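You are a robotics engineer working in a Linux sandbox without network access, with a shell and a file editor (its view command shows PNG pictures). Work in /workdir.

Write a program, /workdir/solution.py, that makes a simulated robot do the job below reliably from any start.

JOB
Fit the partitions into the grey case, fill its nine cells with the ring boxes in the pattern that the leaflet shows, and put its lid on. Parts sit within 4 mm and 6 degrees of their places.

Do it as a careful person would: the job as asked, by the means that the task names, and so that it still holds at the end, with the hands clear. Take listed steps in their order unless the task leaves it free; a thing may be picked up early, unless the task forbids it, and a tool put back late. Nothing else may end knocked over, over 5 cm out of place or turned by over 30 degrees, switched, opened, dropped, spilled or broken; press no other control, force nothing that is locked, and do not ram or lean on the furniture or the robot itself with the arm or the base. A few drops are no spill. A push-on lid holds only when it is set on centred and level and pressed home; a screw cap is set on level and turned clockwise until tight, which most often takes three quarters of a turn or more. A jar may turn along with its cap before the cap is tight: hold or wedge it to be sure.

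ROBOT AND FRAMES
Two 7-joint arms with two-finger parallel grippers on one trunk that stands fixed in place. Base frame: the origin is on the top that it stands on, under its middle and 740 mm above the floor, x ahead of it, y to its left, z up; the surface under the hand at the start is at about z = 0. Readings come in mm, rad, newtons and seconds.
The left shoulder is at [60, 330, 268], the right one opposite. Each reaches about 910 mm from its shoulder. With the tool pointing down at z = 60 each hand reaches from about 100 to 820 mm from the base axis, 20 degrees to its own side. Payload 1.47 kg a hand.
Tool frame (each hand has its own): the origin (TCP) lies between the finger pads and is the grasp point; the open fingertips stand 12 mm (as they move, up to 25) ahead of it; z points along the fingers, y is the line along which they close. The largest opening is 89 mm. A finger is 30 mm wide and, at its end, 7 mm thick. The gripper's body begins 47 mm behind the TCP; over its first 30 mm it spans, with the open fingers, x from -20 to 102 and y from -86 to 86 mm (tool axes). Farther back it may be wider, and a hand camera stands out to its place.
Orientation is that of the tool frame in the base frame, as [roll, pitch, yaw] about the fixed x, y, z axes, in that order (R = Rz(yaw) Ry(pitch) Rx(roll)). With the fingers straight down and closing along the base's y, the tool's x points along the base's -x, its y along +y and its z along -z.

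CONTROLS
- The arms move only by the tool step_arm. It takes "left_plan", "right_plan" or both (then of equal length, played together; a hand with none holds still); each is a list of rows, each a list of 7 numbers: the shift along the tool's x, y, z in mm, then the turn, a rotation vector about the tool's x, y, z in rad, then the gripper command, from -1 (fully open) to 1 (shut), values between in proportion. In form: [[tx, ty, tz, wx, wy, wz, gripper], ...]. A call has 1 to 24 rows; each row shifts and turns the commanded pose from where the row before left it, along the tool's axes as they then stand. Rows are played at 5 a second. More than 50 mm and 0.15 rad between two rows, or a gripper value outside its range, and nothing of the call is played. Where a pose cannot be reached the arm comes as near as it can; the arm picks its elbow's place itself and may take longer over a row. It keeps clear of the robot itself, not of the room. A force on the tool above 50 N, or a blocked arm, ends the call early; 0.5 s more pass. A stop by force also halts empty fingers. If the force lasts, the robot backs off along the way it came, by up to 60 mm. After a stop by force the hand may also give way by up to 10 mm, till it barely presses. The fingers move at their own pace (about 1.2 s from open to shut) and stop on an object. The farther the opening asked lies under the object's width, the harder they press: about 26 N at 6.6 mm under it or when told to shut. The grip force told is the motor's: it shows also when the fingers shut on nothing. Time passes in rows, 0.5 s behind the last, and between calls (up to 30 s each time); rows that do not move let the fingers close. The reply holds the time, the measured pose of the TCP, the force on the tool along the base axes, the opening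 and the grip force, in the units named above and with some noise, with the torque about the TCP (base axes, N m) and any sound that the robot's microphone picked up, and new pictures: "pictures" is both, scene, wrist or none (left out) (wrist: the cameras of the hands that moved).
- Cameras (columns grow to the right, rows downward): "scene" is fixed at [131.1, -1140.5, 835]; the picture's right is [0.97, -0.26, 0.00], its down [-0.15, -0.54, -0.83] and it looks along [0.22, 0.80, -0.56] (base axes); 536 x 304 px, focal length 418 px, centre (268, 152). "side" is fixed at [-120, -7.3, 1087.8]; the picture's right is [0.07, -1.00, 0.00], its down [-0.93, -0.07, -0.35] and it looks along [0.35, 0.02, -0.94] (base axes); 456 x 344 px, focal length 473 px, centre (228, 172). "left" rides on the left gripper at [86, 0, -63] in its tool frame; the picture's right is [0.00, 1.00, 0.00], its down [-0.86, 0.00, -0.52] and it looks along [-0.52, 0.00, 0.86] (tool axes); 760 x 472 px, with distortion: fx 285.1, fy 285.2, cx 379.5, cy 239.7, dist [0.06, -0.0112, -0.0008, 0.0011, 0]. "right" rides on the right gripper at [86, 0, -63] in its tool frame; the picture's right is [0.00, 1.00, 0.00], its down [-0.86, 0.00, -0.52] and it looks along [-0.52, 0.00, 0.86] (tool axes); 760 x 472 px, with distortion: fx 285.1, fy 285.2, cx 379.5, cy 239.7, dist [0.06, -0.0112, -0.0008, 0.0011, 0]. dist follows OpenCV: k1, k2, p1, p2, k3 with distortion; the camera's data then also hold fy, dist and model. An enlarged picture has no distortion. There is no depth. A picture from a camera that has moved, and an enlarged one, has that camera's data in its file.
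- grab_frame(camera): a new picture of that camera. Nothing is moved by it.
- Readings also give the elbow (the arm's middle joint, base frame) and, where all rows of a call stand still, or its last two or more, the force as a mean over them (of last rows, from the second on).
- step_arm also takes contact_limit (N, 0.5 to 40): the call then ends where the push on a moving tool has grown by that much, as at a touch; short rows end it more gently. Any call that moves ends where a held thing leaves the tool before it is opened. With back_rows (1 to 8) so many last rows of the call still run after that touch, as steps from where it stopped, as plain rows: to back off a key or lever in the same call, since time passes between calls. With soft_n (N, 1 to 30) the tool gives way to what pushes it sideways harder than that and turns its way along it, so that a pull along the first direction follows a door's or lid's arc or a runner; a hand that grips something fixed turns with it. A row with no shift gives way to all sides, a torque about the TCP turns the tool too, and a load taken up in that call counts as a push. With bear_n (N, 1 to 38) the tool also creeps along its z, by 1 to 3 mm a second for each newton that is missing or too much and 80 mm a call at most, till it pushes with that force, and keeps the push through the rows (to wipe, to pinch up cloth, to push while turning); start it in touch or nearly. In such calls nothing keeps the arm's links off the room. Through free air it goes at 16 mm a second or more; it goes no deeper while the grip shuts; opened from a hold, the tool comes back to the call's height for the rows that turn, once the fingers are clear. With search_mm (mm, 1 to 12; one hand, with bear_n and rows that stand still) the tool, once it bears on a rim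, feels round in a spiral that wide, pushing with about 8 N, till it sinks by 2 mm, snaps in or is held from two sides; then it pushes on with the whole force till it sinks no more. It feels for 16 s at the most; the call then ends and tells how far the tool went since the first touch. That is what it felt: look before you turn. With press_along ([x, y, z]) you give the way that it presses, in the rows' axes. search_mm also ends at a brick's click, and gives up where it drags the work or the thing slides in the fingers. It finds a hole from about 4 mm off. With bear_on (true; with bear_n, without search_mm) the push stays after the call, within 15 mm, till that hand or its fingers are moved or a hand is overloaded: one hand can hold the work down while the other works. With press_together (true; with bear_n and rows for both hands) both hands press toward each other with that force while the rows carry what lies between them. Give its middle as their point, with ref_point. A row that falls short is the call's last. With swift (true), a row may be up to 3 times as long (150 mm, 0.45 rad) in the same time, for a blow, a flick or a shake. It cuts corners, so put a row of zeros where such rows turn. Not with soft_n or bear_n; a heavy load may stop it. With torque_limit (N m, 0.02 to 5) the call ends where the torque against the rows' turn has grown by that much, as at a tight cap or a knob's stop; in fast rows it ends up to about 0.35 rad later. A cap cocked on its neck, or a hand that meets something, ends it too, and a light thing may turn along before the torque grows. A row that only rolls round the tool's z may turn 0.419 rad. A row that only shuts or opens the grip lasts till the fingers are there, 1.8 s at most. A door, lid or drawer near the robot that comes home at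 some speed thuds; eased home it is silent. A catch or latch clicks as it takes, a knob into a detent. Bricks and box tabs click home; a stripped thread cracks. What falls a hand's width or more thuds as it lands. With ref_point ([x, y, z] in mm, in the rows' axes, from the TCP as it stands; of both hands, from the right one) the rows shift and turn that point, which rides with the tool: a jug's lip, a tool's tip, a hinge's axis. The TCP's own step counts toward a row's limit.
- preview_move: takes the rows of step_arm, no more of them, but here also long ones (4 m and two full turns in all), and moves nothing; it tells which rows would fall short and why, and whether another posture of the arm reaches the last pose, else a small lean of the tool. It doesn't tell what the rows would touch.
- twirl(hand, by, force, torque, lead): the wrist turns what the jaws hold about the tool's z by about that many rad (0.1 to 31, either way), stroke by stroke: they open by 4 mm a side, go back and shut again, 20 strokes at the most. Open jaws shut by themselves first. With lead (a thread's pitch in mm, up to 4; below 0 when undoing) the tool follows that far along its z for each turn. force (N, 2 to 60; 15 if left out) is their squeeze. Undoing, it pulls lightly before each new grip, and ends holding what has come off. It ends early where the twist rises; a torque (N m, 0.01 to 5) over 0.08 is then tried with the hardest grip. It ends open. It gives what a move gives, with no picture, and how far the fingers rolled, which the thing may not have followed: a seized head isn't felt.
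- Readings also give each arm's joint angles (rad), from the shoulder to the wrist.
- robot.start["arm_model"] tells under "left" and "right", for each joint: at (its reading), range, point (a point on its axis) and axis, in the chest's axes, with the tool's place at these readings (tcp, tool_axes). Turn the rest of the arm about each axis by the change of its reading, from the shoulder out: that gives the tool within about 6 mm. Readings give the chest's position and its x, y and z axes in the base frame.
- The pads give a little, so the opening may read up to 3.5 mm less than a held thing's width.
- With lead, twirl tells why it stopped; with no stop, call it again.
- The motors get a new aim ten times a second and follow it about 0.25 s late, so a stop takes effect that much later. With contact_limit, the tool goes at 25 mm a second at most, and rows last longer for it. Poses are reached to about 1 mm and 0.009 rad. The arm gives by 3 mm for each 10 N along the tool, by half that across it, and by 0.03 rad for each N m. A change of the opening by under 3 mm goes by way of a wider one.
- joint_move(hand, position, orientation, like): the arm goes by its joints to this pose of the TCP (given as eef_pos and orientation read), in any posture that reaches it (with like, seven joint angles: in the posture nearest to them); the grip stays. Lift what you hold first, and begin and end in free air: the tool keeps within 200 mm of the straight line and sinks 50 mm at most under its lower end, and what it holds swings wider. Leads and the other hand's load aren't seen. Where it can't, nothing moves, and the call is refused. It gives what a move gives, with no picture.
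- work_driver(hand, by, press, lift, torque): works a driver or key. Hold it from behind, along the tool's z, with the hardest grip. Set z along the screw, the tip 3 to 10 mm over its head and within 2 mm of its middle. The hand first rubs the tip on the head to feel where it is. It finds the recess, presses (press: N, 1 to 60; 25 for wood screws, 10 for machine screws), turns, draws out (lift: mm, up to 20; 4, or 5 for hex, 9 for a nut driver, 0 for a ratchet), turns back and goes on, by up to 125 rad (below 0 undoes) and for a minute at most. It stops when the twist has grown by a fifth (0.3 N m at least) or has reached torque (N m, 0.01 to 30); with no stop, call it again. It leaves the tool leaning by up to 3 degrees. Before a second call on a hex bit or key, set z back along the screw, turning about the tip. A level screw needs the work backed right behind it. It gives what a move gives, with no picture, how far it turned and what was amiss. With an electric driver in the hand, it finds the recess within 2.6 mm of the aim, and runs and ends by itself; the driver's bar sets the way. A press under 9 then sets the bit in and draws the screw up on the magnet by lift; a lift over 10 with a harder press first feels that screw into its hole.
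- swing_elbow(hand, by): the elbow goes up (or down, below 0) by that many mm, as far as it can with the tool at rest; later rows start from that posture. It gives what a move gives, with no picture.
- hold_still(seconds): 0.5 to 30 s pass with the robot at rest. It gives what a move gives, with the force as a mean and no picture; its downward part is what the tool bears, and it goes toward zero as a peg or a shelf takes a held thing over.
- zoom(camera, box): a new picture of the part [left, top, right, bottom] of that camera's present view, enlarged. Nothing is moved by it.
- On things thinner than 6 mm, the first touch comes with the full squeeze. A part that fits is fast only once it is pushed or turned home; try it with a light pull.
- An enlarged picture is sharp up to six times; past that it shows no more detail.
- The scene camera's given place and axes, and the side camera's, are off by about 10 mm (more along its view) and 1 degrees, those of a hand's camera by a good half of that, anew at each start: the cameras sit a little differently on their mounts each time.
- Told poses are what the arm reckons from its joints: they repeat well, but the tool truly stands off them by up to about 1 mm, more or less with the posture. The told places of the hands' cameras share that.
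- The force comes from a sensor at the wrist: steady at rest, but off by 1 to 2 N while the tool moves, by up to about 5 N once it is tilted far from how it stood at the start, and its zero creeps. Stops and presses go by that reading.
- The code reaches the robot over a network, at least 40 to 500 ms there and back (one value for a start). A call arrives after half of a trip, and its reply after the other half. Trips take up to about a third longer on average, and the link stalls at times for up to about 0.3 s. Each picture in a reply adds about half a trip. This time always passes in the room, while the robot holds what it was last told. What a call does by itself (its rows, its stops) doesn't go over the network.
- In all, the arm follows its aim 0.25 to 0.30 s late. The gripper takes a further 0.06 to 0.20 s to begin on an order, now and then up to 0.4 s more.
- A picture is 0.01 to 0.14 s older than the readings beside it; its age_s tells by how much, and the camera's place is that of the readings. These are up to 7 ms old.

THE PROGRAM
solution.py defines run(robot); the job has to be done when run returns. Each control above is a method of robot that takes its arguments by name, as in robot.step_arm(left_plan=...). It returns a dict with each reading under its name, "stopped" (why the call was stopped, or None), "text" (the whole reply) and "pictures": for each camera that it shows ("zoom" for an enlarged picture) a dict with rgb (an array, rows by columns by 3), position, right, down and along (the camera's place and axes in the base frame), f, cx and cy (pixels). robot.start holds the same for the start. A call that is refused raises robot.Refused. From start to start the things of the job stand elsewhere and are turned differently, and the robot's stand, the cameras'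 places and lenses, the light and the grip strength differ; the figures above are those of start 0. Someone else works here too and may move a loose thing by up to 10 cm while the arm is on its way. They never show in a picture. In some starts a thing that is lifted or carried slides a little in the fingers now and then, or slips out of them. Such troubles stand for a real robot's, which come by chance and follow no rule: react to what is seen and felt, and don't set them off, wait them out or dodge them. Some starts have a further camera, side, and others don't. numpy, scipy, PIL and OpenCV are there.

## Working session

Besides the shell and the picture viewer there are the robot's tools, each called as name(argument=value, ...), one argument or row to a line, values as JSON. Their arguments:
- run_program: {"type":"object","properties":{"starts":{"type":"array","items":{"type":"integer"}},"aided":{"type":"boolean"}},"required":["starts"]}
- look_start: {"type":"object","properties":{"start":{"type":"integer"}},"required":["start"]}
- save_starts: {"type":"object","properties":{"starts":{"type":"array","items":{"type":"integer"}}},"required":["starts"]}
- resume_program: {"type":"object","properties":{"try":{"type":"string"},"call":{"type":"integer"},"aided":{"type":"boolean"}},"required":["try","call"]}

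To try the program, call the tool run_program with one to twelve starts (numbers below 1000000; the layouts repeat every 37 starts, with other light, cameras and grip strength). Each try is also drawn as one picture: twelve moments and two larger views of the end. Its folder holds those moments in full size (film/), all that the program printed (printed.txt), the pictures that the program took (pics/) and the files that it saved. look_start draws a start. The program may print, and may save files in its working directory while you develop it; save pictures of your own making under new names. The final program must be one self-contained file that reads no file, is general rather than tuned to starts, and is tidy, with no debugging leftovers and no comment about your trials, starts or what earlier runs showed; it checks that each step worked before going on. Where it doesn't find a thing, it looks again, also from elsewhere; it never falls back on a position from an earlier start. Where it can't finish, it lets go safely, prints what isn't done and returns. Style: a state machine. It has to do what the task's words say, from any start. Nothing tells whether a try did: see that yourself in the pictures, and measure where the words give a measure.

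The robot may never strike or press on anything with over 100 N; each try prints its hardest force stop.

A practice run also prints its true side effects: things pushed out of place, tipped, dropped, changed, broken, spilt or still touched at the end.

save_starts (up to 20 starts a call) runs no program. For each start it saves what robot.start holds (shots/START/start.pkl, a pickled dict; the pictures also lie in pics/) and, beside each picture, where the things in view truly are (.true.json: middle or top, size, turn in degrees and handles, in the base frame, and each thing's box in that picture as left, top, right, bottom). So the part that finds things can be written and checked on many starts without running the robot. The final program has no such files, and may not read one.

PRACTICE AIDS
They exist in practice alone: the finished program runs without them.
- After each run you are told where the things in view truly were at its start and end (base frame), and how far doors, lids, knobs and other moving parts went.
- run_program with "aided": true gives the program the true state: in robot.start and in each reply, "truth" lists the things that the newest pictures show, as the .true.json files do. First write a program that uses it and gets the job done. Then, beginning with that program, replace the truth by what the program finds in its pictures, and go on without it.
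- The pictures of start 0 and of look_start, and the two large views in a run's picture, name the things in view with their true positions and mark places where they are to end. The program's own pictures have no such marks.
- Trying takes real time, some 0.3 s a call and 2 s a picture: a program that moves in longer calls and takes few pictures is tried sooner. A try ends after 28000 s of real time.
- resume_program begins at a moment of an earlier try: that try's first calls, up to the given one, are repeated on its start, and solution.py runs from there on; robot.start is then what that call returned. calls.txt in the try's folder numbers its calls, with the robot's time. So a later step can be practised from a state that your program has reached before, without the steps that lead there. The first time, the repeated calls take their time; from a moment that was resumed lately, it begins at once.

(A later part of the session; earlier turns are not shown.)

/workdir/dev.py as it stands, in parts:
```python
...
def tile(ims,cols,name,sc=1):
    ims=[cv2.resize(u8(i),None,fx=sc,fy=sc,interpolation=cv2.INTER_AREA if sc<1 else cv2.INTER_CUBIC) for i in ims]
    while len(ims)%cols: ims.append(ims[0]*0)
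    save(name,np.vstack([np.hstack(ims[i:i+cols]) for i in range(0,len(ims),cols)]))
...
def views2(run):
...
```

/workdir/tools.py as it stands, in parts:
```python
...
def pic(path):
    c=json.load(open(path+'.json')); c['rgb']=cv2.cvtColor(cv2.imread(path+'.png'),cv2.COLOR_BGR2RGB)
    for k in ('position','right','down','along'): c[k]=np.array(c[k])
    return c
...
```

```bash
cd /workdir && cat src/j_boxes.py src/k_flat.py src/l_survey.py; cat tail.py
```

```text
# ---------------------------------------------------------------- finding ring boxes

PRINT_FRAME = 21.5, 14.5
PRINT_DIAMOND = np.array([(5.8, 0, 20), (0, 6.8, 20), (-5.8, 0, 20), (0, -6.8, 20)])


def ink(colour):
    """A cue that is high on the print: gold on the dark boxes, brown on the pale ones."""
    return mix(-0.5, -0.5, 0) if colour in ("cream", "yellow") else mix(0.5, 0.5, 0)


def box_print(colour, scale=1.0):
    frame = ring(rectangle(*PRINT_FRAME, HALF["box"][2]) * scale, ink(colour), spacing=3.5, thin=True)
    return frame + ring(PRINT_DIAMOND * scale, ink(colour), spacing=2.0)


def fit_held_box(view, colour, start, loose):
    """The pose of a box between the fingers, which squeeze it a little, by its outline and its print; or None."""
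    scale, pressed = np.ones(3), np.abs(view.tool[:3, 1] @ start[:3, :2]).argmax()
    scale[pressed] = np.clip(view.width / (2 * HALF["box"][pressed]), 0.95, 1)
    border = functools.partial(outline, (HALF["box"] - (0.5, 0.5, 0)) * scale, of(colour))

    def model(eye):
        return border(eye) + box_print(colour, scale) * int(eye[2] - HALF["box"][2] > 0.2 * np.linalg.norm(eye))

    fit = Fit([view], model, Fit([view], border, start, loose, (22, 10)).pose, loose, (5, 3, 2))
    return fit.pose if fit.quality(25, within=2) > 0.5 else None


def box_colour(view, place):
    angles = np.linspace(0, 2 * math.pi, 24, endpoint=False)
    around = np.column_stack([10.5 * np.cos(angles), 10.5 * np.sin(angles), np.full(24, HALF["box"][2])])
    colours, clear = view.sample(apply(place, around))
    if clear.mean() < 0.5:
        return None
    middle = np.median(colours[clear], 0)
    return max(BOX_COLOURS, key=lambda colour: share(middle, colour, *["grey"] * (colour == "cream")))


def diamonds(view, sheet, top):
    """Small spots that are lighter or darker than the even ground round them, at the height top."""
    level, = sheet.layers([view], top, lambda rgb: np.log(rgb[..., 0] + rgb[..., 1] + 20))
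    radius = np.linalg.norm(Sheet((0, 0, 0), 12, sheet.step).points, axis=2)
    spot, band = (1.0 * mask / mask.sum() for mask in (radius < 3.5, (radius > 8.5) & (radius < 12)))
    ground = cv2.filter2D(level, -1, band)
    rough = np.sqrt(np.abs(cv2.filter2D(level * level, -1, band) - ground * ground))
    score = (np.abs(cv2.filter2D(level, -1, spot) - ground) - 1.5 * rough) * (ground > 3)
    for row, column in sheet.peaks(score, 0.08, 25)[:40]:
        near = slice(max(0, row - 5), row + 6), slice(max(0, column - 5), column + 6)
        weights = np.abs(level[near] - ground[row, column])
        weights = np.maximum(weights - 0.5 * weights.max(), 0)[..., None]
        yield (sheet.points[near] * weights).sum((0, 1)) / weights.sum() + UP * top


def find_boxes(view, sheet, level):
    """Upright boxes with their middle near that level: a diamond, and round it the printed frame at some turn and height."""
    boxes, top = [], level + HALF["box"][2]
    yaws, heights = np.radians(np.arange(0, 180, 3)), top + np.array([0, -7, 7, 15, 24])
    frame = np.array([np.vstack([edge.points + shift * edge.out for edge in box_print("red")[:4]])
                      for shift in (0, -2.5, 2.5)]) * (1, 1, 0)
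    turned = np.einsum("yij,lpj->lypi", turns(2, yaws), frame)
    for spot in diamonds(view, sheet, top):
        colour = box_colour(view, pose(spot - UP * HALF["box"][2]))
        if colour is None:
            continue
        tops = np.array([place_on_level(view, pose(spot), z) for z in heights])
        colours, clear = view.sample(turned[:, None] + tops[:, None, None])
        on, inside, outside = ink(colour)(colours)
        score = (np.clip(on - np.maximum(inside, outside), 0, 12) * clear.all(0)).mean(2)
        height, turn = np.unravel_index(score.argmax(), score.shape)
        if score.max() > 2:
            start = flat_pose(*tops[height] - UP * HALF["box"][2], yaws[turn])
            fit = Fit([view], lambda eye: box_print(colour), start, (4, 4, 8, 0.03, 0.03, 0.1), (4, 3, 2))
            if fit.quality(36) > 0.7:
                boxes.append(Part("box", fit.pose, colour))
    return boxes


# ---------------------------------------------------------------- finding partitions and the lid

LID_FRAME, RIBBON_HALF = 16.5, 7.0
LIT_CARD = mix(1, 0, -0.6)


def any_card(rgb):
    return np.minimum(rgb[..., 0] - rgb[..., 2], 40) * share(rgb, "card", "cream")


def fit_partition(view, kind, start, loose):
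    """The pose of a partition that is seen from near, or None: first across, then along by an end that is in view."""
    half = HALF[kind]
    model = functools.partial(outline, half, any_card)
    fit = Fit([view], model, start, np.r_[0, loose[1:]], (22, 10, 5))
    eye = apply(inverse(fit.pose), view.eye)[0]
    shifts = np.arange(-20, 20, 0.5)
    for end in np.sign([eye, -eye]):
        line = [(end * (half[0] + shift), 0, half[2] * np.sign(half[0] - end * eye)) for shift in shifts]
        colours, clear = view.sample(apply(fit.pose, line))
        shift = shifts[np.cumsum((any_card(colours) - 10) * clear).argmax()]
        if clear[np.abs(shifts) < 4].all() and clear[np.abs(shifts - shift) < 2].all():
            if abs(shift) > 18:
                return None
            fit = Fit([view], model, fit.pose @ pose((end * shift, 0, 0)), loose, (5, 3))
            break
    return fit.pose if fit.quality(20, within=2) > 0.6 else None


def fit_seated_partition(view, kind, seat):
    """The pose of a partition in its slots, seen from the side; either end may have stayed up on the rim."""
    half = HALF[kind]
    slope = math.asin((CASE_RIM - CASE_FLOOR) / (2 * half[0]))
    starts = [seat @ pose(UP * half[0] * abs(math.sin(angle)), rot((0, angle, 0))) for angle in (0, slope, -slope)]
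    fits = [Fit([view], functools.partial(outline, half, any_card), start, (1, 0.5, 3, 0, 0.03, 0.003), (6, 3)) for start in starts]
    best = max(fits, key=lambda fit: fit.quality(30))
    return best.pose if best.quality(30) > 0.5 else None


def card_lines(view, sheet, level):
    """Thin lines of card at the height of a partition's top, as (score, kind, pose of the partition)."""
    bright, card = sheet.layers([view], level + HALF["long"][2], LIT_CARD, lambda rgb: share(rgb, "card", "cream"))
    ridge = cv2.morphologyEx(cv2.GaussianBlur(bright, (0, 0), 0.6), cv2.MORPH_TOPHAT, np.ones((7, 7))) * card
    lines = cv2.HoughLines((ridge > 9).astype(np.uint8), 1, math.pi / 360, int(90 / sheet.step))
    along = np.arange(-np.hypot(*ridge.shape), np.hypot(*ridge.shape), 0.5)
    for distance, angle in [] if lines is None else lines[:150, 0]:
        cells = np.outer(along, (-math.sin(angle), math.cos(angle))) + distance * np.array([math.cos(angle), math.sin(angle)])
        profile = cv2.remap(ridge, cells[None].astype(np.float32), None, cv2.INTER_LINEAR)[0]
        profile = np.minimum(profile, 10) + 0.05 * profile - 5
        for kind in ("long", "short"):
            score = np.convolve(profile, np.ones(int(4 * HALF[kind][0] / sheet.step)), "same") * sheet.step / 2
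            column, row = cells[score.argmax()]
            yield score.max(), kind, flat_pose(*sheet.points[0, 0] + (row * sheet.step, column * sheet.step, level), -angle)


def find_partitions(view, sheet, level):
    """Upright partitions, with their middle at that level, that are seen steeply and with both ends free."""
    parts, tried = [], []
    for score, kind, place in sorted(card_lines(view, sheet, level), key=lambda line: -line[0]):
        if score < 500 or any((np.abs(apply(inverse(other), place[:3, 3])[:2]) < (120, 14)).all() for other in tried):
            continue
        tried.append(place)
        beyond = apply(place, [(side * (HALF[kind][0] + gap), 0, HALF[kind][2]) for side in (1, -1) for gap in (0, 7, 14)])
        if view.sample(beyond)[1].all() and view.steepness(beyond).min() > 0.5 and view.steepness(place[:3, 3]) > 0.8:
            fit = Fit([view], lambda eye: ring(rectangle(*HALF[kind]), LIT_CARD), place, (5, 3, 0, 0, 0, 0.03), (5, 3, 2))
            if fit.quality(66, within=2) > 0.6:
                parts.append(Part(kind, fit.pose))
    return parts


@functools.cache
def lid_top():
    half = HALF["lid"]
    edges = ring(rectangle(*half), None, spacing=7) + ring(rectangle(*(half - (LID_FRAME, LID_FRAME, 0))), None, spacing=7)
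    for side, end in itertools.product((1, -1), repeat=2):
        edges.append(Edge((side * RIBBON_HALF, end * 25, half[2]), (side * RIBBON_HALF, end * half[1], half[2]),
                          (side, 0, 0), mix(1, -1, 0), spacing=4))
    return edges + [Edge((-RIBBON_HALF, end * half[1], half[2]), (RIBBON_HALF, end * half[1], half[2]), (0, end, 0),
                         mix(1, -1, 0), spacing=3) for end in (1, -1)]


def fit_lid(view, start, loose, reaches=(20, 12, 6, 3, 2)):
    """The lid's pose, or None. One frame width along the ribbon the edges fit nearly as well, so those poses are tried too."""
    fits = [Fit([view], lambda eye: lid_top(), start, loose, reaches)]
    fits += [Fit([view], lambda eye: lid_top(), fits[0].pose @ pose((0, shift, 0)), loose, (5, 3, 2))
             for shift in (LID_FRAME, -LID_FRAME)]
    best = max(fits, key=lambda fit: fit.quality(150))
    return best.pose if best.quality(150) > 0.6 else None


def find_lid(view, sheet, level):
    """The lid, bow up, with its middle at that level: a red ribbon across a grey frame."""
    half = HALF["lid"]
    red, grey = sheet.layers([view], level + half[2], lambda rgb: share(rgb, "red"), signed(lambda rgb: share(rgb, "grey")))
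    patches = [(red, 1.0, [(0, 0, RIBBON_HALF, half[1])]),
               (red, -1.0, [(side * 22, end * 60, 6, 28) for side in (1, -1) for end in (1, -1)]),
               (grey, 0.5, frame_patch(half[0] - LID_FRAME, half[1] - LID_FRAME, LID_FRAME))]
    for _, place in sheet.match(patches, np.radians(np.arange(0, 180, 4)), 0.65, 150)[:2]:
        place = fit_lid(view, raised(place, level), (8, 8, 5, 0.02, 0.02, 0.06), (10, 6, 3, 2))
        if place is not None:
            return [Part("lid", place)]
    return []


# ---------------------------------------------------------------- looking over the table

def resting(view, place, half, level):
    """The pose of a part whose top was measured, put right by knowing that it stands level at that height."""
    if abs(place[2, 3] - level) > 4 + np.linalg.norm(place[:3, 3] - view.eye) / 50 or tilt_of(place) > 0.07:
        return place
    return levelled(pose(place_on_level(view, place @ pose(UP * half[2]), level + half[2]), place[:3, :3]), level)


def partition_level(view, table, place):
    """How high a partition's middle is: it stands in the case, in the wooden rack or on the table."""
    if table.in_case(place[:3, 3]):
        return CASE_FLOOR + HALF["long"][2]
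    beside = apply(levelled(place, RACK_BED), [[(x, y, 0) for x in range(-60, 61, 10)] for y in (-14, -7, 7, 14)])
    colours, clear = view.sample(beside)
    return HALF["long"][2] + RACK_BED * bool((share(colours, "wood") * clear).mean(1).max() > 0.4)


def parts_in(view, table, centre, half, kinds):
    """The parts of those kinds that stand within a square on the table."""
    centre, found = centre * (1, 1, 0), []
    if "box" in kinds:
        found += find_boxes(view, Sheet(centre, half, 1.5), HALF["box"][2])
    if "lid" in kinds:
        found += find_lid(view, Sheet(centre, half + 100, 4.0), HALF["lid"][2])
    for part in found:
        part.pose = resting(view, part.pose, part.half, part.half[2] + CASE_FLOOR * table.in_case(part.pose[:3, 3]))
    if "long" in kinds or "short" in kinds:
        for part in find_partitions(view, Sheet(centre, half + 100, 1.5), RACK_BED + HALF["long"][2]):
            level = partition_level(view, table, part.pose)
            part.pose = levelled(pose(place_on_level(view, raised(part.pose, part.half[2]), level + part.half[2]),
                                      part.pose[:3, :3]), level)
            found += [] if table.in_case(part.pose[:3, 3]) else [part]
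    for part in found:
        part.seen_from = np.linalg.norm(part.pose[:3, 3] - view.eye)
    return [part for part in found if not hidden(view.eye, raised(part.pose, part.half[2])[None, :3, 3], table.leaflet_blocks())[0]]


class Survey:
    """Keeps track of where on the table a missing part could still be."""

    def __init__(self, table):
        self.table = table
        self.sheet = Sheet((400, table.case[1, 3] + 60, 20), (400, 540), 10.0)
        self.unseen = np.ones(self.sheet.points.shape[:2])
        self.promise = np.ones_like(self.unseen)
        self.coarseness = np.full_like(self.unseen, 1000.0)
        self.colours = np.zeros(self.sheet.points.shape, np.float32)

    def near(self, point, radius):
        return np.linalg.norm((self.sheet.points - point)[..., :2], axis=2) < radius

    def note(self, view):
        points = self.sheet.points
        colours, clear = view.sample(points)
        clear &= ~hidden(view.eye, points.reshape(-1, 3), self.table.leaflet_blocks()).reshape(clear.shape)
        coarseness = np.linalg.norm(points - view.eye, axis=2) / np.maximum(view.steepness(points), 0.1)
        better = clear & (coarseness < self.coarseness)
        self.coarseness[better], self.colours[better] = coarseness[better], colours[better]
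        self.unseen[clear & (coarseness < 700)] = 0

    def suspect(self, point):
        """Something was lost or moved near this point."""
        near = self.near(point, 130)
        self.unseen[near], self.promise[near], self.coarseness[near] = 6, 1, 1000
        self.unseen[self.near(point, 60)] = 30

    def next_spot(self, seat):
        """The most promising spot: one with the part's colour that no known thing explains, or one not seen yet."""
        materials = {"box": (seat.colour,), "lid": ("red",)}.get(seat.kind, ("card", "wood"))
        cells = np.concatenate([self.sheet.points, np.zeros(self.unseen.shape + (1,))], 2)[:, :, None] * (1, 1, 0, 1)
        known = self.table.things()[1:] + self.table.walls() + self.table.stands()
        hint = 25 * share(self.colours, *materials) + 1 - bare_table(self.colours)
        worth = self.unseen + hint * (self.coarseness < 1000) * (block_gap(cells, known) > 25)
        worth *= self.promise * (block_gap(cells, self.table.walls() + self.table.stands()) > 15)
        spot = self.sheet.points[np.unravel_index(cv2.GaussianBlur(worth, (0, 0), 5).argmax(), worth.shape)]
        self.promise[self.near(spot, 110)] *= 0.03
        return spot


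# ================================================================ DEV TAIL
import pickle, time, traceback
np.set_printoptions(precision=1, suppress=True, linewidth=200)
LOG = []


class Spy:
    def __init__(self, robot):
        self.robot, self.start, self.Refused = robot, robot.start, robot.Refused
        self.truth, self.t, self.calls, self.pics = robot.start.get("truth"), 0.0, 0, 0
        self.job = self.seen = None

    def __getattr__(self, name):
        def call(**kw):
            try:
                r = getattr(self.robot, name)(**kw)
            except self.Refused as e:
                self.calls += 1
                print(f"    #{self.calls} REFUSED {name} {kw.get('hand')} {np.array(kw.get('position', []))} {str(e)[:300]}")
                raise
            self.calls += 1
            self.t = r.get("t", self.t)
            if r.get("truth") and name == "grab_frame":
                self.truth = r["truth"]
                if self.job and self.job.now == "inspect":
                    self.seen = self.truth
            if name in ("joint_move", "step_arm") and self.job and self.job.table.case is not None:
                h = kw.get("hand") or ("left" if "left_plan" in kw else "right")
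                arm = next(a for a in self.job.arms if a.name == h)
                q = np.array(r[h + "_joint angles"])
                links, tool = all_balls(arm.chain, q, hull_balls(arm.width))
                wall = block_gap(np.concatenate([links[:, 6:], tool], 1), self.job.table.walls())[0]
                stand = block_gap(links[:, 6:], self.job.table.leaflet_blocks())[0]
                dev = np.linalg.norm((links - arm_balls(arm.chain, kw["like"])[0])[0, :, :3], axis=1).max() if name == "joint_move" else 0
                if wall < 26 or stand < 18 or dev > 20:
                    print(f"    #{self.calls} CLOSE {name} {h} wall {wall:.0f} leaflet {stand:.0f} deviation {dev:.0f} q {np.array2string(q, precision=2)}")
            if "leant" in r.get("text", "") or "sound" in r.get("text", "").lower() or "thud" in r.get("text", ""):
                print(f"    #{self.calls} NOTE", [l for l in r["text"].split(chr(10)) if "leant" in l or "sound" in l.lower() or "thud" in l])
            if name == "preview_move" and "no clear" in r["text"]:
                print(f"    #{self.calls} NOTE preview", r["text"][:200])
            if name == "step_arm" and "out of reach" in r.get("text", ""):
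                print(f"    #{self.calls} NOTE", [l for l in r["text"].split(chr(10)) if "out of reach" in l])
            if r.get("stopped"):
                h = kw.get("hand") or ("left" if "left_plan" in kw else "right")
                print(f"    #{self.calls} stopped {name}: {r['stopped']} pos {np.array(r[h + '_eef_pos'])} F {np.array(r[h + '_contact_force'])} w {r[h + '_grip_width']}")
            return r
        return call


def true_of(spy, part, place):
    name = {"box": f"{part.colour} ring box", "lid": "window lid"}.get(part.kind, f"{part.kind} partition")
    c = [x for x in spy.truth or [] if x["name"].startswith(name)]
    if not c or place is None:
        return "no truth" if place is not None else "NONE"
    x = min(c, key=lambda x: np.linalg.norm(np.array(x["centre"]) - place[:3, 3]))
    d = place[:3, 3] - np.array(x["centre"]) + UP * 10 * (part.kind == "lid")
    return f"err {d} yaw {math.degrees(wrap(yaw_of(place) - math.radians(x['yaw']), math.pi)):.1f}"


def show(p):
    return "None" if p is None else f"{p[:3, 3]} yaw {math.degrees(yaw_of(p)):.1f} tilt {math.degrees(tilt_of(p)):.1f}"


class DevJob(Job):
    def look(self):
        view = super().look()
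        self.robot.pics += 1
        LOG.append(dict(arm=self.arm.name, tool=view.tool, width=view.width, mount=self.arm.mount, mount_error=self.arm.mount_error.copy(),
                        gains=self.arm.gains, truth=self.robot.truth, state=self.now, call=self.robot.calls, held=self.held, case=self.table.case,
                        part=self.transfer and (self.transfer.part.kind, self.transfer.part.colour, self.transfer.part.pose), told=view.told,
                        focal=view.focal, centre=view.centre, dist=view.dist))
        print(f"    pic {len(LOG) - 1} call {self.robot.calls} tool {view.tool[:3, 3]}")
        return view

    def measure(self, view, part, *a):
        place = super().measure(view, part, *a)
        print(f"    measure {part}: {show(place)} {true_of(self.robot, part, place)}")
        return place

    def measure_held(self, view):
        place = super().measure_held(view)
        moved = None if place is None else (inverse(view.tool @ self.held) @ place)
        print(f"    held: {show(place)} {true_of(self.robot, self.transfer.part, place)} vs expected {show(moved)}")
        return place

    def note_case(self, view, *a):
        before = self.table.case
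        ok = super().note_case(view, *a)
        c = [x for x in self.robot.truth or [] if x["name"] == "trade case"]
        print(f"    case ok {ok} moved {self.table.case[:2, 3] - before[:2, 3]} {math.degrees(yaw_of(self.table.case) - yaw_of(before)):.2f}",
              f"err {self.table.case[:2, 3] - c[0]['centre'][:2]} {math.degrees(wrap(yaw_of(self.table.case) - math.radians(c[0]['yaw'] + 90), math.pi)):.2f}" if c else "")
        return ok

    def note_parts(self, view, *a):
        seen = super().note_parts(view, *a)
        bad = [f"{p} {p.pose[:3, 3]} {true_of(self.robot, p, p.pose)}" for p in seen]
        print(f"    saw {len(seen)}, known {len(self.table.parts)}" + ("\n      " + "\n      ".join(bad) if self.now in ("calibrate", "search") and bad else ""))
        return seen

    def lower(self, *a, **k):
        gap = super().lower(*a, **k)
        print(f"    lowered: gap {gap:.1f} F {self.arm.reading('contact_force')} T {self.arm.reading('wrist_torque') * 100}")
        return gap

    def in_place(self, seat, place):
        ok = super().in_place(seat, place)
        print(f"    in_place {ok}: {show(inverse(self.table.case @ seat.local) @ turned_like(place, self.table.case @ seat.local))}")
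        return ok


def logged(name):
    plain = getattr(Job, name)

    @functools.wraps(plain)
    def state(self):
        self.now, t0 = name, time.process_time()
        print(f"[{self.robot.t:.0f}s #{self.robot.calls}] {name}")
        try:
            return plain(self)
        except Exception as e:
            if not isinstance(e, (Trouble, self.robot.Refused)):
                print("CRASH", traceback.format_exc())
            raise
        finally:
            if name == "choose" and self.transfer:
                t = self.transfer
                print(f"    -> {self.seat}: {t.arm.name} cost {t.cost:.1f} from {show(t.part.pose)} grasp {t.grasp.local[:3, 3]} w {t.grasp.width} open {t.grasp.opening} tilt {180 - math.degrees(tilt_of(t.grasp.local)):.0f}")
            if name in ("find_case", "calibrate"):
                print(f"    case {show(self.table.case)} leaflet {show(self.table.leaflet)} reach {self.table.reach}", [(a.name, a.calibrated, a.mount_error * (1, 1, 1, 57, 57, 57)) for a in self.arms])
            if time.process_time() - t0 > 3:
                print(f"    cpu {time.process_time() - t0:.1f}")
    return state


for _name in ("find_case calibrate search choose inspect approach reach grasp carry line_up set_partition set_box set_lid "
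              "try_again release verify recover finish").split():
    setattr(DevJob, _name, logged(_name))


def run(robot):
    import contextlib, io, re
    spy, buf = Spy(robot), io.StringIO()
    with contextlib.redirect_stdout(buf):
        try:
            spy.job = DevJob(spy)
            spy.job.run()
        except Exception:
            print(traceback.format_exc())
        worst = ""
        if spy.seen:
            case = spy.job.table.case
            parts = [x for x in spy.seen if "partition" in x["name"]]
            if len(parts) == 4:
                mid = np.mean([x["centre"][:2] for x in parts], 0)
                offs = [min((np.linalg.norm(np.array(x["centre"][:2]) - mid - s.local[:2, 3]) for x in spy.seen if f"{s.colour} ring box" in x["name"]), default=99) for s in spy.job.table.seats if s.kind == "box"]
                worst = f"box offs {np.array(offs)}"
        print(f"END t {spy.t:.0f} calls {spy.calls} pics {spy.pics} cpu {time.process_time():.0f} {worst}")
    open("log.txt", "w").write(buf.getvalue())
    print("\n".join(l[:150] for l in buf.getvalue().split("\n") if re.match("[a-zA-Z]", l))[-700:])
    pickle.dump(LOG, open("log2.pkl", "wb"))
```

```bash
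cd /workdir && cat tools.py dev.py rep.sh t_h.py t_track.py mkexp.sh; ls runs | tail -40; du -sh runs; df -h . | tail -1
```

```text
import pickle, json, glob, numpy as np, cv2
def load(i):
    s=pickle.load(open(f'/workdir/shots/{i}/start.pkl','rb'))
    th={}
    T=[]
    for f in glob.glob(f'/workdir/shots/{i}/pics/*.true.json'):
        for t in json.load(open(f))['things']:
            k=(t['name'],tuple(t['centre']))
            if k not in th:
                th[k]=t; T.append(t)
    return s,T
def save(name,rgb):
    cv2.imwrite('/workdir/tmp/'+name, cv2.cvtColor(np.ascontiguousarray(rgb),cv2.COLOR_RGB2BGR))
def proj(cam,P):
    P=np.asarray(P,float); d=P-np.asarray(cam['position'])
    z=d@np.asarray(cam['along']); z=np.where(z<1,np.nan,z)
    x=d@np.asarray(cam['right'])/z; y=d@np.asarray(cam['down'])/z
    if 'dist' in cam:
        k1,k2,p1,p2,k3=cam['dist']; r2=x*x+y*y; r2=np.where(r2>3.2,np.nan,r2); k=1+k1*r2+k2*r2**2+k3*r2**3
        x,y=x*k+2*p1*x*y+p2*(r2+2*x*x), y*k+p1*(r2+2*y*y)+2*p2*x*y
    return np.stack([cam['f']*x+cam['cx'],cam.get('fy',cam['f'])*y+cam['cy']],-1)
def warp(cam,O,U,V,w,h):
    u,v=np.meshgrid(np.arange(w),np.arange(h))
    P=np.asarray(O)+u[...,None]*np.asarray(U)+v[...,None]*np.asarray(V)
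    q=np.nan_to_num(proj(cam,P),nan=-10).astype(np.float32)
    return cv2.remap(cam['rgb'],q[...,0],q[...,1],cv2.INTER_CUBIC)
def pic(path):
    c=json.load(open(path+'.json')); c['rgb']=cv2.cvtColor(cv2.imread(path+'.png'),cv2.COLOR_BGR2RGB)
    for k in ('position','right','down','along'): c[k]=np.array(c[k])
    return c
def runlog(run):
    import os
    d='/workdir/runs/'+run
    L=pickle.load(open(d+'/log.pkl','rb'))
    F=[(f[:-5],json.load(open(f))) for f in sorted(glob.glob(d+'/pics/*.json')) if 'true' not in f and not os.path.basename(f).startswith('000')]
    F=[f for f in F if 'zoom' not in f[0]]
    assert len(F)==len(L),(len(F),len(L))
    for r,(f,j) in zip(L,F): r['file']=f
    return L
def src(*names,g=None):
    for f in sorted(glob.glob('/workdir/src/*.py')):
        if f.split('/')[-1][0] in names[0]: exec(compile(open(f).read(),f,'exec'),g)
def sub(f,a,b,n=1):
    s=open('/workdir/src/'+f).read(); assert s.count(a)>=1,(f,a); assert n==0 or s.count(a)==n,(f,a,s.count(a)); open('/workdir/src/'+f,'w').write(s.replace(a,b))
import os; os.environ['OMP_NUM_THREADS']='1'; os.environ['OPENBLAS_NUM_THREADS']='1'
from tools import *
import time,sys
src('abcdefghijklmnop',g=globals())
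np.set_printoptions(precision=2,suppress=True,linewidth=200)
RUNS=['009_start0','010_start2','010_start6','010_start7','010_start15','010_start16','010_start20']
_s=load(0)[0]
MOUNT=inverse(pose(_s['left_eef_pos'],Rotation.from_euler('xyz',_s['left_orientation']).as_matrix()))@camera_pose(_s['pictures']['left'])
class FakeArm:
    def __init__(s,name): s.name=name; s.gains=None; s.mount_error=np.zeros(6); s.mount=MOUNT
def views(run,cal=True):
    arms={h:FakeArm(h) for h in ('left','right')}; L=runlog(run)
    if cal and os.path.exists(f'/workdir/runs/{run}/cal.pkl'):
        for h,m in pickle.load(open(f'/workdir/runs/{run}/cal.pkl','rb')).items(): arms[h].mount_error=m
    for r in L:
        a=arms[r['arm']]
        def mk(r=r,a=a):
            a.pose=r['tool']; a.width=r['width']; return View(dict(r['cam'],rgb=pic(r['file'])['rgb']),a)
        r['view']=mk
        if a.gains is None: mk()
    return L
def start_views(i):
    s,T=load(i); out=[]
    for h in ('left','right'):
        a=FakeArm(h); a.pose=pose(s[h+'_eef_pos'],Rotation.from_euler('xyz',s[h+'_orientation']).as_matrix()); a.width=88.8
        out.append(View(s['pictures'][h],a))
    return out,T
def true_part(x):
    n=x['name']; c=x['centre']; a=math.radians(x['yaw'])
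    if 'partition' in n: return Part(n.split()[0],flat_pose(*c,a))
    if 'ring box' in n: return Part('box',flat_pose(*c,a),n.split()[0])
    if 'window lid' in n: return Part('lid',flat_pose(c[0],c[1],c[2]-10,a))
def true_case(T):
    for x in T:
        if x['name']=='trade case': return flat_pose(*x['centre'][:2],0,math.radians(x['yaw']+90))
def u8(x): return np.clip(x,0,255).astype(np.uint8)
def tile(ims,cols,name,sc=1):
    ims=[cv2.resize(u8(i),None,fx=sc,fy=sc,interpolation=cv2.INTER_AREA if sc<1 else cv2.INTER_CUBIC) for i in ims]
    while len(ims)%cols: ims.append(ims[0]*0)
    save(name,np.vstack([np.hstack(ims[i:i+cols]) for i in range(0,len(ims),cols)]))
def draw(fit,view=None,sc=2):
    view=view or fit.views[0]
    im=cv2.resize(u8(view.rgb*1.2),None,fx=sc,fy=sc,interpolation=cv2.INTER_CUBIC)
    for v,e,pts,px,n in fit.found:
        if v is not view or not len(pts): continue
        m=view.pixels(apply(fit.pose,pts))
        for a,b in zip(m,px):
            P=lambda p:tuple(int(round(((x+.5)*sc-.5)*4)) for x in p)
            cv2.circle(im,P(a),5,(255,0,255),-1,cv2.LINE_AA,2)
            if np.isfinite(b[0]): cv2.circle(im,P(b),5,(0,255,255),-1,cv2.LINE_AA,2)
    return im

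def views2(run):
    d='/workdir/runs/'+run
    L=pickle.load(open(d+'/log2.pkl','rb'))
    F=[f[:-5] for f in sorted(glob.glob(d+'/pics/*.json'),key=lambda f:int(os.path.basename(f).split('_')[0])) if 'true' not in f and not os.path.basename(f).startswith('000')]
    assert len(F)==len(L),(len(F),len(L))
    last={r['arm']:r['mount_error'] for r in L}
    for r,f in zip(L,F):
        def mk(r=r,f=f,cal=True):
            a=FakeArm(r['arm']); a.mount=r['mount']; a.gains=r['gains']; a.width=r['width']; a.mount_error=last[r['arm']].copy()*cal
            t=r['told']
            return View(dict(rgb=pic(f)['rgb'],position=t[:3,3],right=t[:3,0],down=t[:3,1],along=t[:3,2],f=r['focal'][0],fy=r['focal'][1],cx=r['centre'][0],cy=r['centre'][1],dist=r['dist']),a)
        r['view']=mk; r['file']=f
    return L
#!/bin/bash
# summary of runs
for d in "$@"; do echo "== $d"; f=$d/log.txt; [ -f $f ] || f=$d/printed.txt; grep -nE "^[a-zA-Z_]|REFUSED|CLOSE|NOTE|left the tool|NONE|blocked|in_place False|try_again" $f | cut -c1-200; done
from dev import *
ims=[]
for a in sys.argv[1:]:
    run,idx=a.split(':'); L=views2(run)
    for i in map(int,idx.split(',')):
        r=L[i]; v=r['view'](); kind=r['part'][0]
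        exp=v.tool@r['held']; p=fit_partition(v,kind,exp,(4,1,0,0,0,0.015))
        fit=Fit([v],functools.partial(outline,HALF[kind],any_card),p,(4,1,0,0,0,0.015),()); fit.search(3)
        sc=2; im=draw(fit,sc=sc); ims.append(im[0:400*sc,300*sc:460*sc])
tile(ims,len(ims),'h.png')
from dev import *
for run in sys.argv[1:]:
    L=pickle.load(open(f'runs/{run}/log2.pkl','rb')); print('==',run)
    last={}
    for i,r in enumerate(L):
        if r['case'] is None or not r['truth']: continue
        for x in r['truth']:
            if 'ring box' not in x['name'] or abs(x['centre'][2]-23)>1: continue
            loc=apply(inverse(r['case']),x['centre']); cell=(int(round(loc[0]/56)),int(round(loc[1]/68)))
            c=np.array(x['centre'][:2])
            if cell in last and np.abs(c-last[cell][0]).max()>1.1:
                print(f"  pic {last[cell][1]}->{i} {r['state']} {r['part'][:2]} w {r['width']} tool {apply(inverse(r['case']),r['tool'][:3,3])} : cell {cell} {x['name']} moved {c-last[cell][0]}")
            last[cell]=(c,i)
cat > solution.py <<F
import numpy as np
def run(robot):
    s=robot.start
    h='left' if s['left_eef_pos'][2]<100 else 'right'
    def show():
        r=robot.grab_frame(camera=h)
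        return [(x['name'][:3],x['centre'][:2]) for x in r['truth'] if 'ring box' in x['name'] and x['name'][:3] in('yel','gre') and x['centre'][0]<400]
    G=lambda w:1-2*w/88.8
    for rows in $1:
        t=robot.hold_still(seconds=0.5)['t']
        r=robot.step_arm(**{h+'_plan':[[0,y,z,0,0,0,G(w)] for y,z,w in rows]}); print(rows,round(r['t']-t,1),r[h+'_grip_width'],r[h+'_grip_force'],r[h+'_eef_pos'],show())
F
010_start6
010_start7
011_start7
012_start0
013_start16
014_start38
014_start49
014_start53
015_start49
016_start57
016_start58
016_start61
016_start67
016_start86
016_start90
017_start86
018_start86
019_start86
020_start86
021_start111
021_start150
022_start86
023_start86
024_start86
025_start188
025_start189
025_start190
025_start193
025_start194
025_start195
025_start196
025_start197
025_start198
025_start199
025_start202
025_start203
026_start194
027_start194
028_start194
029_start194
1.3G	runs
/dev/vda        252G  2.9G   79G   4% /
```

```bash
cd /workdir && ls runs/025_start198 runs/025_start198/pics | head -80; sed -n 60,140p runs/025_start198/log.txt | cut -c1-220
```

```text
runs/025_start198:
calls.txt
film
film.png
log.txt
log2.pkl
pics
printed.txt
solution.py

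runs/025_start198/pics:
000_left.json
000_left.png
000_right.json
000_right.png
000_scene.json
000_scene.png
000_side.json
000_side.png
004_right.json
004_right.png
007_right.json
007_right.png
010_right.json
010_right.png
013_right.json
013_right.png
017_left.json
017_left.png
020_left.json
020_left.png
022_left.json
022_left.png
025_left.json
025_left.png
030_left.json
030_left.png
033_left.json
033_left.png
039_left.json
039_left.png
046_left.json
046_left.png
051_left.json
051_left.png
053_left.json
053_left.png
060_left.json
060_left.png
068_left.json
068_left.png
073_left.json
073_left.png
076_left.json
076_left.png
082_left.json
082_left.png
088_left.json
088_left.png
092_left.json
092_left.png
095_left.json
095_left.png
103_left.json
103_left.png
105_left.json
105_left.png
111_left.json
111_left.png
115_left.json
115_left.png
118_left.json
118_left.png
131_left.json
131_left.png
135_right.json
135_right.png
138_left.json
138_left.png
142_left.json
    saw 2, known 13
      cream ring box [201.3 188.8  20. ] err [ 0.3 -1.2  0. ] yaw 0.5
      lid [ 507.6 -158.3   14. ] err [ 2.6 -2.3  0. ] yaw 0.1
    case [365.8 139.2   0. ] yaw 0.2 tilt 0.0 leaflet [529.6 222.    0. ] yaw 0.0 tilt 0.0 reach [811.3 733.2] [('left', True, array([-2.3, -4. , 13.5, -0.2, -0.1, -0.4])), ('right', True, array([ 5.5,  5.7, -7.1, -0.1, 
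    cpu 35.1
[61s #18] choose
    -> long partition at (28, 0) in the case: left cost 1.3 from [ 264.8 -116.4   17. ] yaw -89.7 tilt 0.0 grasp [12.  -0.  21.7] w 3 open 14.0 tilt 0
[61s #18] approach
    pic 8 call 22 tool [ 264.3 -129.2  114. ]
    measure long partition: [ 263.1 -116.5   17. ] yaw -89.8 tilt 0.0 err [ 0.1 -1.5  0. ] yaw 0.2
    saw 0, known 13
[83s #22] reach
    pic 9 call 24 tool [ 263.  -129.6   38.9]
    measure long partition: [ 262.9 -116.7   17. ] yaw -89.8 tilt 0.0 err [-0.1 -1.7  0. ] yaw 0.2
[87s #24] grasp
[93s #26] carry
[96s #27] line_up
    pic 10 call 29 tool [393.4 126.2  67.8]
    held: [393.5 138.1  46.2] yaw -89.5 tilt 0.3 err [ 0.5 -1.9  0.2] yaw 0.5 vs expected [ 0.   0.1 -0. ] yaw 0.2 tilt 0.0
    case ok True moved [-0.5 -0.1] -0.02 err [ 0.3 -0.9] 0.22
[97s #29] set_partition
    #30 stopped step_arm: stopped in row 15 (left hand): the force on the tool changed by as much as was asked; the commanded pose now lies on the row's line, as far along as the tool got pos [393.2 126.6  35.6] F [0.  0
    lowered: gap -0.1 F [0.  0.2 0.7] T [1. 1. 2.]
[101s #30] release
[105s #32] verify
    pic 11 call 34 tool [333.4 125.7  95.8]
    case ok True moved [-0.  -0.3] -0.07 err [ 0.3 -1.2] 0.15
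    in_place True: [-0.   0.5  1.3] yaw -0.1 tilt 0.0
[107s #34] choose
    -> long partition at (-28, 0) in the case: left cost 1.8 from [ 230.2 -114.3   17. ] yaw -90.0 tilt 0.0 grasp [-12.    0.   21.7] w 3 open 14.0 tilt 0
[107s #34] approach
    pic 12 call 38 tool [ 231.8 -102.5  113.7]
    measure long partition: [ 230.  -115.5   17. ] yaw -89.9 tilt 0.0 err [ 1.  -0.5  0. ] yaw 0.1
    saw 0, known 13
[114s #38] reach
    pic 13 call 40 tool [ 231.1 -103.4   39.4]
    measure long partition: [ 230.2 -115.5   17. ] yaw -89.8 tilt 0.0 err [ 1.2 -0.5  0. ] yaw 0.2
[119s #40] grasp
[125s #42] carry
[127s #43] line_up
    pic 14 call 45 tool [338.4 149.9  68.6]
    held: [338.3 137.6  46.4] yaw -89.7 tilt 0.2 err [ 1.3 -0.4 -0.6] yaw 0.3 vs expected [ 0.  -0.1  0. ] yaw 0.2 tilt 0.0
    case ok True moved [0.4 0.1] 0.04 err [ 0.7 -1.1] 0.19
[129s #45] set_partition
    #46 stopped step_arm: stopped in row 11 (left hand): the force on the tool changed by as much as was asked; the commanded pose now lies on the row's line, as far along as the tool got pos [337.8 151.2  49.4] F [ 0.2 
    lowered: gap 13.3 F [ 0.2  0.1 -0.1] T [1. 2. 0.]
    #47 stopped step_arm: stopped in row 3 (left hand): the force on the tool changed by as much as was asked; the commanded pose now lies on the row's line, as far along as the tool got pos [337.9 151.   49.7] F [0.3 1.
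    #48 stopped step_arm: stopped in row 7 (left hand): the force on the tool changed by as much as was asked; the commanded pose now lies on the row's line, as far along as the tool got pos [338.3 150.7  36.1] F [-0.9  
    lowered: gap -0.2 F [-0.9  0.2  2.2] T [16.  5. 11.]
[136s #48] release
[140s #50] verify
    pic 15 call 52 tool [398.5 152.2  95.5]
    case ok True moved [ 0.8 -0.2] 0.00 err [ 1.5 -1.3] 0.19
    in_place True: [-0.4 -0.2  0.6] yaw -0.1 tilt 0.4
[142s #52] choose
    -> short partition at (0, 34) in the case: left cost 2.0 from [ 298.8 -116.1   17. ] yaw -89.8 tilt 0.0 grasp [ 0.   0.  21.7] w 3 open 14.0 tilt 0
[142s #52] approach
    pic 16 call 56 tool [ 298.4 -117.4  113.9]
    measure short partition: [ 297.5 -116.3   17. ] yaw -89.8 tilt 0.0 err [ 0.5 -1.3  0. ] yaw 0.2
    saw 0, known 13
[148s #56] reach
    pic 17 call 58 tool [ 297.4 -117.3   39.1]
    measure short partition: [ 297.3 -116.4   17. ] yaw -89.8 tilt 0.0 err [ 0.3 -1.4  0. ] yaw 0.2
[152s #58] grasp
[158s #60] carry
[161s #61] line_up
    pic 18 call 63 tool [365.7 172.7  68.4]
    held: [366.4 172.6  46. ] yaw -179.4 tilt 0.2 err [ 0.4 -0.4  0. ] yaw 0.6 vs expected [-0.6  0.1  0. ] yaw 0.2 tilt 0.0
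    case ok True moved [-0.3  0.2] -0.01 err [ 1.2 -1.1] 0.18
[163s #63] set_partition
    #64 stopped step_arm: stopped in row 17 (left hand): the force on the tool changed by as much as was asked; the commanded pose now lies on the row's line, as far along as the tool got pos [365.9 172.8  36. ] F [0.2 0
    lowered: gap -0.4 F [0.2 0.3 0.4] T [-3. -2.  2.]
[167s #64] release
[171s #66] verify
    pic 19 call 68 tool [365.2 112.5  96. ]
    case ok True moved [-0.2  0.2] 0.03 err [0.  0.1] 0.21
    in_place True: [-0.6 -1.   1.5] yaw 0.1 tilt 0.3
[172s #68] choose
    -> short partition at (0, -34) in the case: left cost 1.4 from [ 332.8 -115.5   17. ] yaw -89.7 tilt 0.0 grasp [ 0.   0.  21.7] w 3 open 14.0 tilt 0
[172s #68] approach
    pic 20 call 72 tool [ 332.4 -117.   113.9]
```

View /workdir/start0/pics/000_side.png

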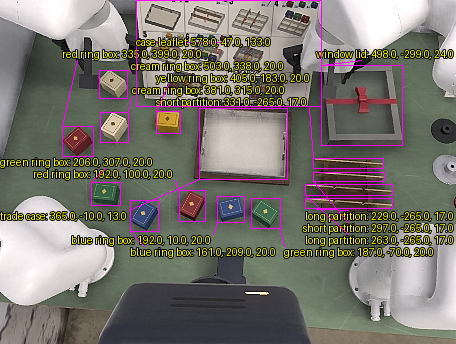

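```bash
cd /workdir && sed -n 140,215p runs/025_start198/log.txt | cut -c1-220; sed -n 70,90p runs/025_start198/calls.txt | cut -c1-200; cat runs/025_start198/printed.txt | tail -5
```

```text
    pic 20 call 72 tool [ 332.4 -117.   113.9]
    measure short partition: [ 331.5 -116.3   17. ] yaw -89.9 tilt 0.0 err [ 0.5 -1.3  0. ] yaw 0.1
    saw 0, known 13
[178s #72] reach
    pic 21 call 74 tool [ 331.1 -117.2   39.2]
    measure short partition: [ 331.3 -116.2   17. ] yaw -89.8 tilt 0.0 err [ 0.3 -1.2  0. ] yaw 0.2
[182s #74] grasp
[188s #76] carry
    #77 CLOSE joint_move left wall 255 leaflet 223 deviation 31 q [ 0.82  0.   -0.14  2.48 -0.02  0.66  0.47]
    #77 stopped joint_move: stopped (left hand): the held thing left the tool; the commanded pose is now the measured one pos [371.2  76.4  92. ] F [ 1.   2.4 -1.1] w 0.0
carry: the left arm was stopped on its way
[190s #77] recover
[193s #79] search
    pic 22 call 81 tool [356.4  76.  241.2]
    saw 4, known 12
      blue ring box [473.4 315.1  20. ] err [0.4 0.1 0. ] yaw 0.2
      green ring box [359.1 288.4  20. ] err [ 0.1 -0.6  0. ] yaw 0.7
      green ring box [388.8 367.5  20. ] err [-0.2 -0.5  0. ] yaw 0.1
      lid [ 508.1 -157.7   14. ] err [ 3.1 -1.7  0. ] yaw 0.0
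[197s #81] choose
[197s #81] search
    pic 23 call 83 tool [ 267.9 -113.8  240.5]
    saw 1, known 12
      lid [ 507.  -156.4   14. ] err [ 2.  -0.4  0. ] yaw 0.1
[201s #83] choose
[201s #83] search
    pic 24 call 88 tool [-28.1 248.6 268.9]
    saw 2, known 12
      cream ring box [201.5 189.9  20. ] err [ 0.5 -0.1  0. ] yaw -0.0
      red ring box [281.8 347.1  20. ] err [-0.2  0.1  0. ] yaw -0.2
[211s #88] choose
[211s #88] search
    pic 25 call 91 tool [170.6 492.9 240.7]
    saw 6, known 13
      blue ring box [146.5 500.5  20. ] err [ 0.5 -0.5  0. ] yaw 0.2
      green ring box [390.7 368.7  20. ] err [1.7 0.7 0. ] yaw 0.1
      green ring box [361.  289.8  20. ] err [2.  0.8 0. ] yaw 0.6
      red ring box [268.6 500.   20. ] err [ 0.6 -0.   0. ] yaw 0.6
      red ring box [283.4 347.7  20. ] err [1.4 0.7 0. ] yaw 0.3
      cream ring box [203.4 190.7  20. ] err [2.4 0.7 0. ] yaw 0.3
[219s #91] choose
[219s #91] search
    pic 26 call 94 tool [ 233.1 -174.6  294.2]
    saw 0, known 13
[227s #94] choose
[227s #94] search
    #95 REFUSED joint_move left [ 13.2  14.5 240.6] it found no way there; nothing moved
    #98 REFUSED joint_move left [ 13.2  14.5 240.6] it found no way there; nothing moved
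    #100 REFUSED joint_move left [ 13.2  14.5 240.6] it found no way there; nothing moved
    #101 REFUSED joint_move left [ 13.2  14.5 240.6] it found no way there; nothing moved
search: no way was found for the left arm
[235s #101] recover
[235s #101] choose
[235s #101] search
    pic 27 call 106 tool [638.9 574.3 241. ]
    saw 4, known 13
      cream ring box [562.  531.3  20. ] err [ 1.  -0.7  0. ] yaw -0.2
      yellow ring box [424.5 450.9  20. ] err [ 1.5 -1.1  0. ] yaw 0.8
      green ring box [391.3 367.1  20. ] err [ 2.3 -0.9  0. ] yaw 0.0
      red ring box [269.  498.2  20. ] err [ 1.  -1.8  0. ] yaw 0.8
[243s #106] choose
[243s #106] search
    pic 28 call 109 tool [ 671.3 -153.8  241.3]
    saw 1, known 13
      lid [ 505.7 -155.9   14. ] err [0.7 0.1 0. ] yaw -0.1
[250s #109] choose
[250s #109] search
    pic 29 call 112 tool [289.  650.6 240.9]
    saw 0, known 13
[258s #112] choose
[258s #112] search
    pic 30 call 115 tool [558.2 466.  294. ]
    saw 0, known 13
[268s #115] choose
[268s #115] search
[268s #115] choose
70 174.4 s preview_move
71 177.6 s joint_move
72 177.8 s grab_frame
73 182.1 s step_arm
74 182.3 s grab_frame
75 184.2 s step_arm
76 187.5 s step_arm
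77 189.7 s joint_move
78 191.1 s step_arm
79 192.6 s step_arm
80 196.8 s joint_move
81 197.1 s grab_frame
82 201.0 s joint_move
83 201.2 s grab_frame
84 205.7 s joint_move
85 207.7 s joint_move
86 209.9 s joint_move
87 211.4 s joint_move
88 211.6 s grab_frame
89 216.3 s joint_move
90 219.0 s joint_move
carry: the left arm was stopped on its way
search: no way was found for the left arm
Not done: short partition at (0, -34) in the case; blue ring box at (56, 68) in the case; green ring box at (56, 0) in the case; red ring box at (56, 
END t 292 calls 125 pics 34 cpu 65 
```

View /workdir/runs/025_start198/pics/082_left.png

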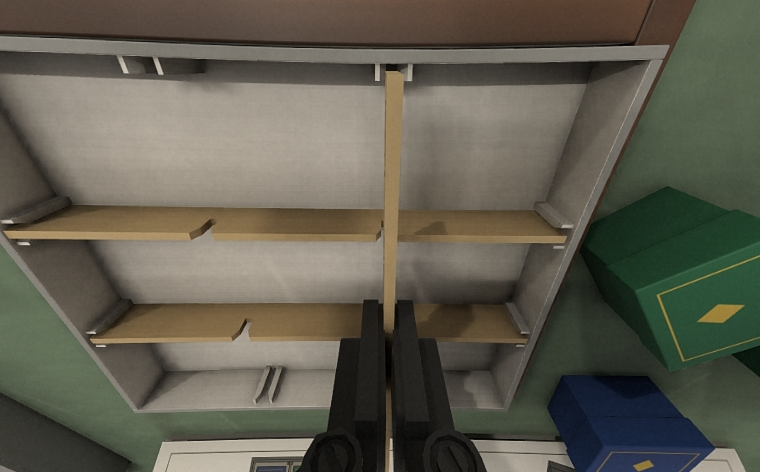

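```bash
cd /workdir && python -c "
from dev import *
L=views2('025_start198')
for i in (21,22,23,26): print(i,L[i]['file'])
tile([pic(L[i]['file'])['rgb'] for i in (20,21,23,26)],2,'a.png')
print([x for x in L[23]['truth'] if 'part' in x['name'] or 'rack' in x['name']])
"
```

```text
21 /workdir/runs/025_start198/pics/095_left
22 /workdir/runs/025_start198/pics/103_left
23 /workdir/runs/025_start198/pics/105_left
26 /workdir/runs/025_start198/pics/118_left
[{'name': 'long partition', 'centre': [338.0, 139.0, 14.0], 'size': [199.0, 3.0, 22.0], 'yaw': -90.0, 'tilt': 0, 'foot_top_z': [3.0, 25.0]}, {'name': 'short partition', 'centre': [366.0, 173.0, 14.0], 'size': [163.0, 3.0, 22.0], 'yaw': 180.0, 'tilt': 0, 'foot_top_z': [3.0, 25.0]}, {'name': 'long partition', 'centre': [394.0, 139.0, 14.0], 'size': [199.0, 3.0, 22.0], 'yaw': -90.0, 'tilt': 0, 'foot_top_z': [3.0, 25.0]}, {'name': 'short partition', 'centre': [357.0, -97.0, 2.0], 'size': [163.0, 3.0, 22.0], 'yaw': -90.0, 'tilt': 90, 'foot_top_z': [0.0, 3.0]}]
```

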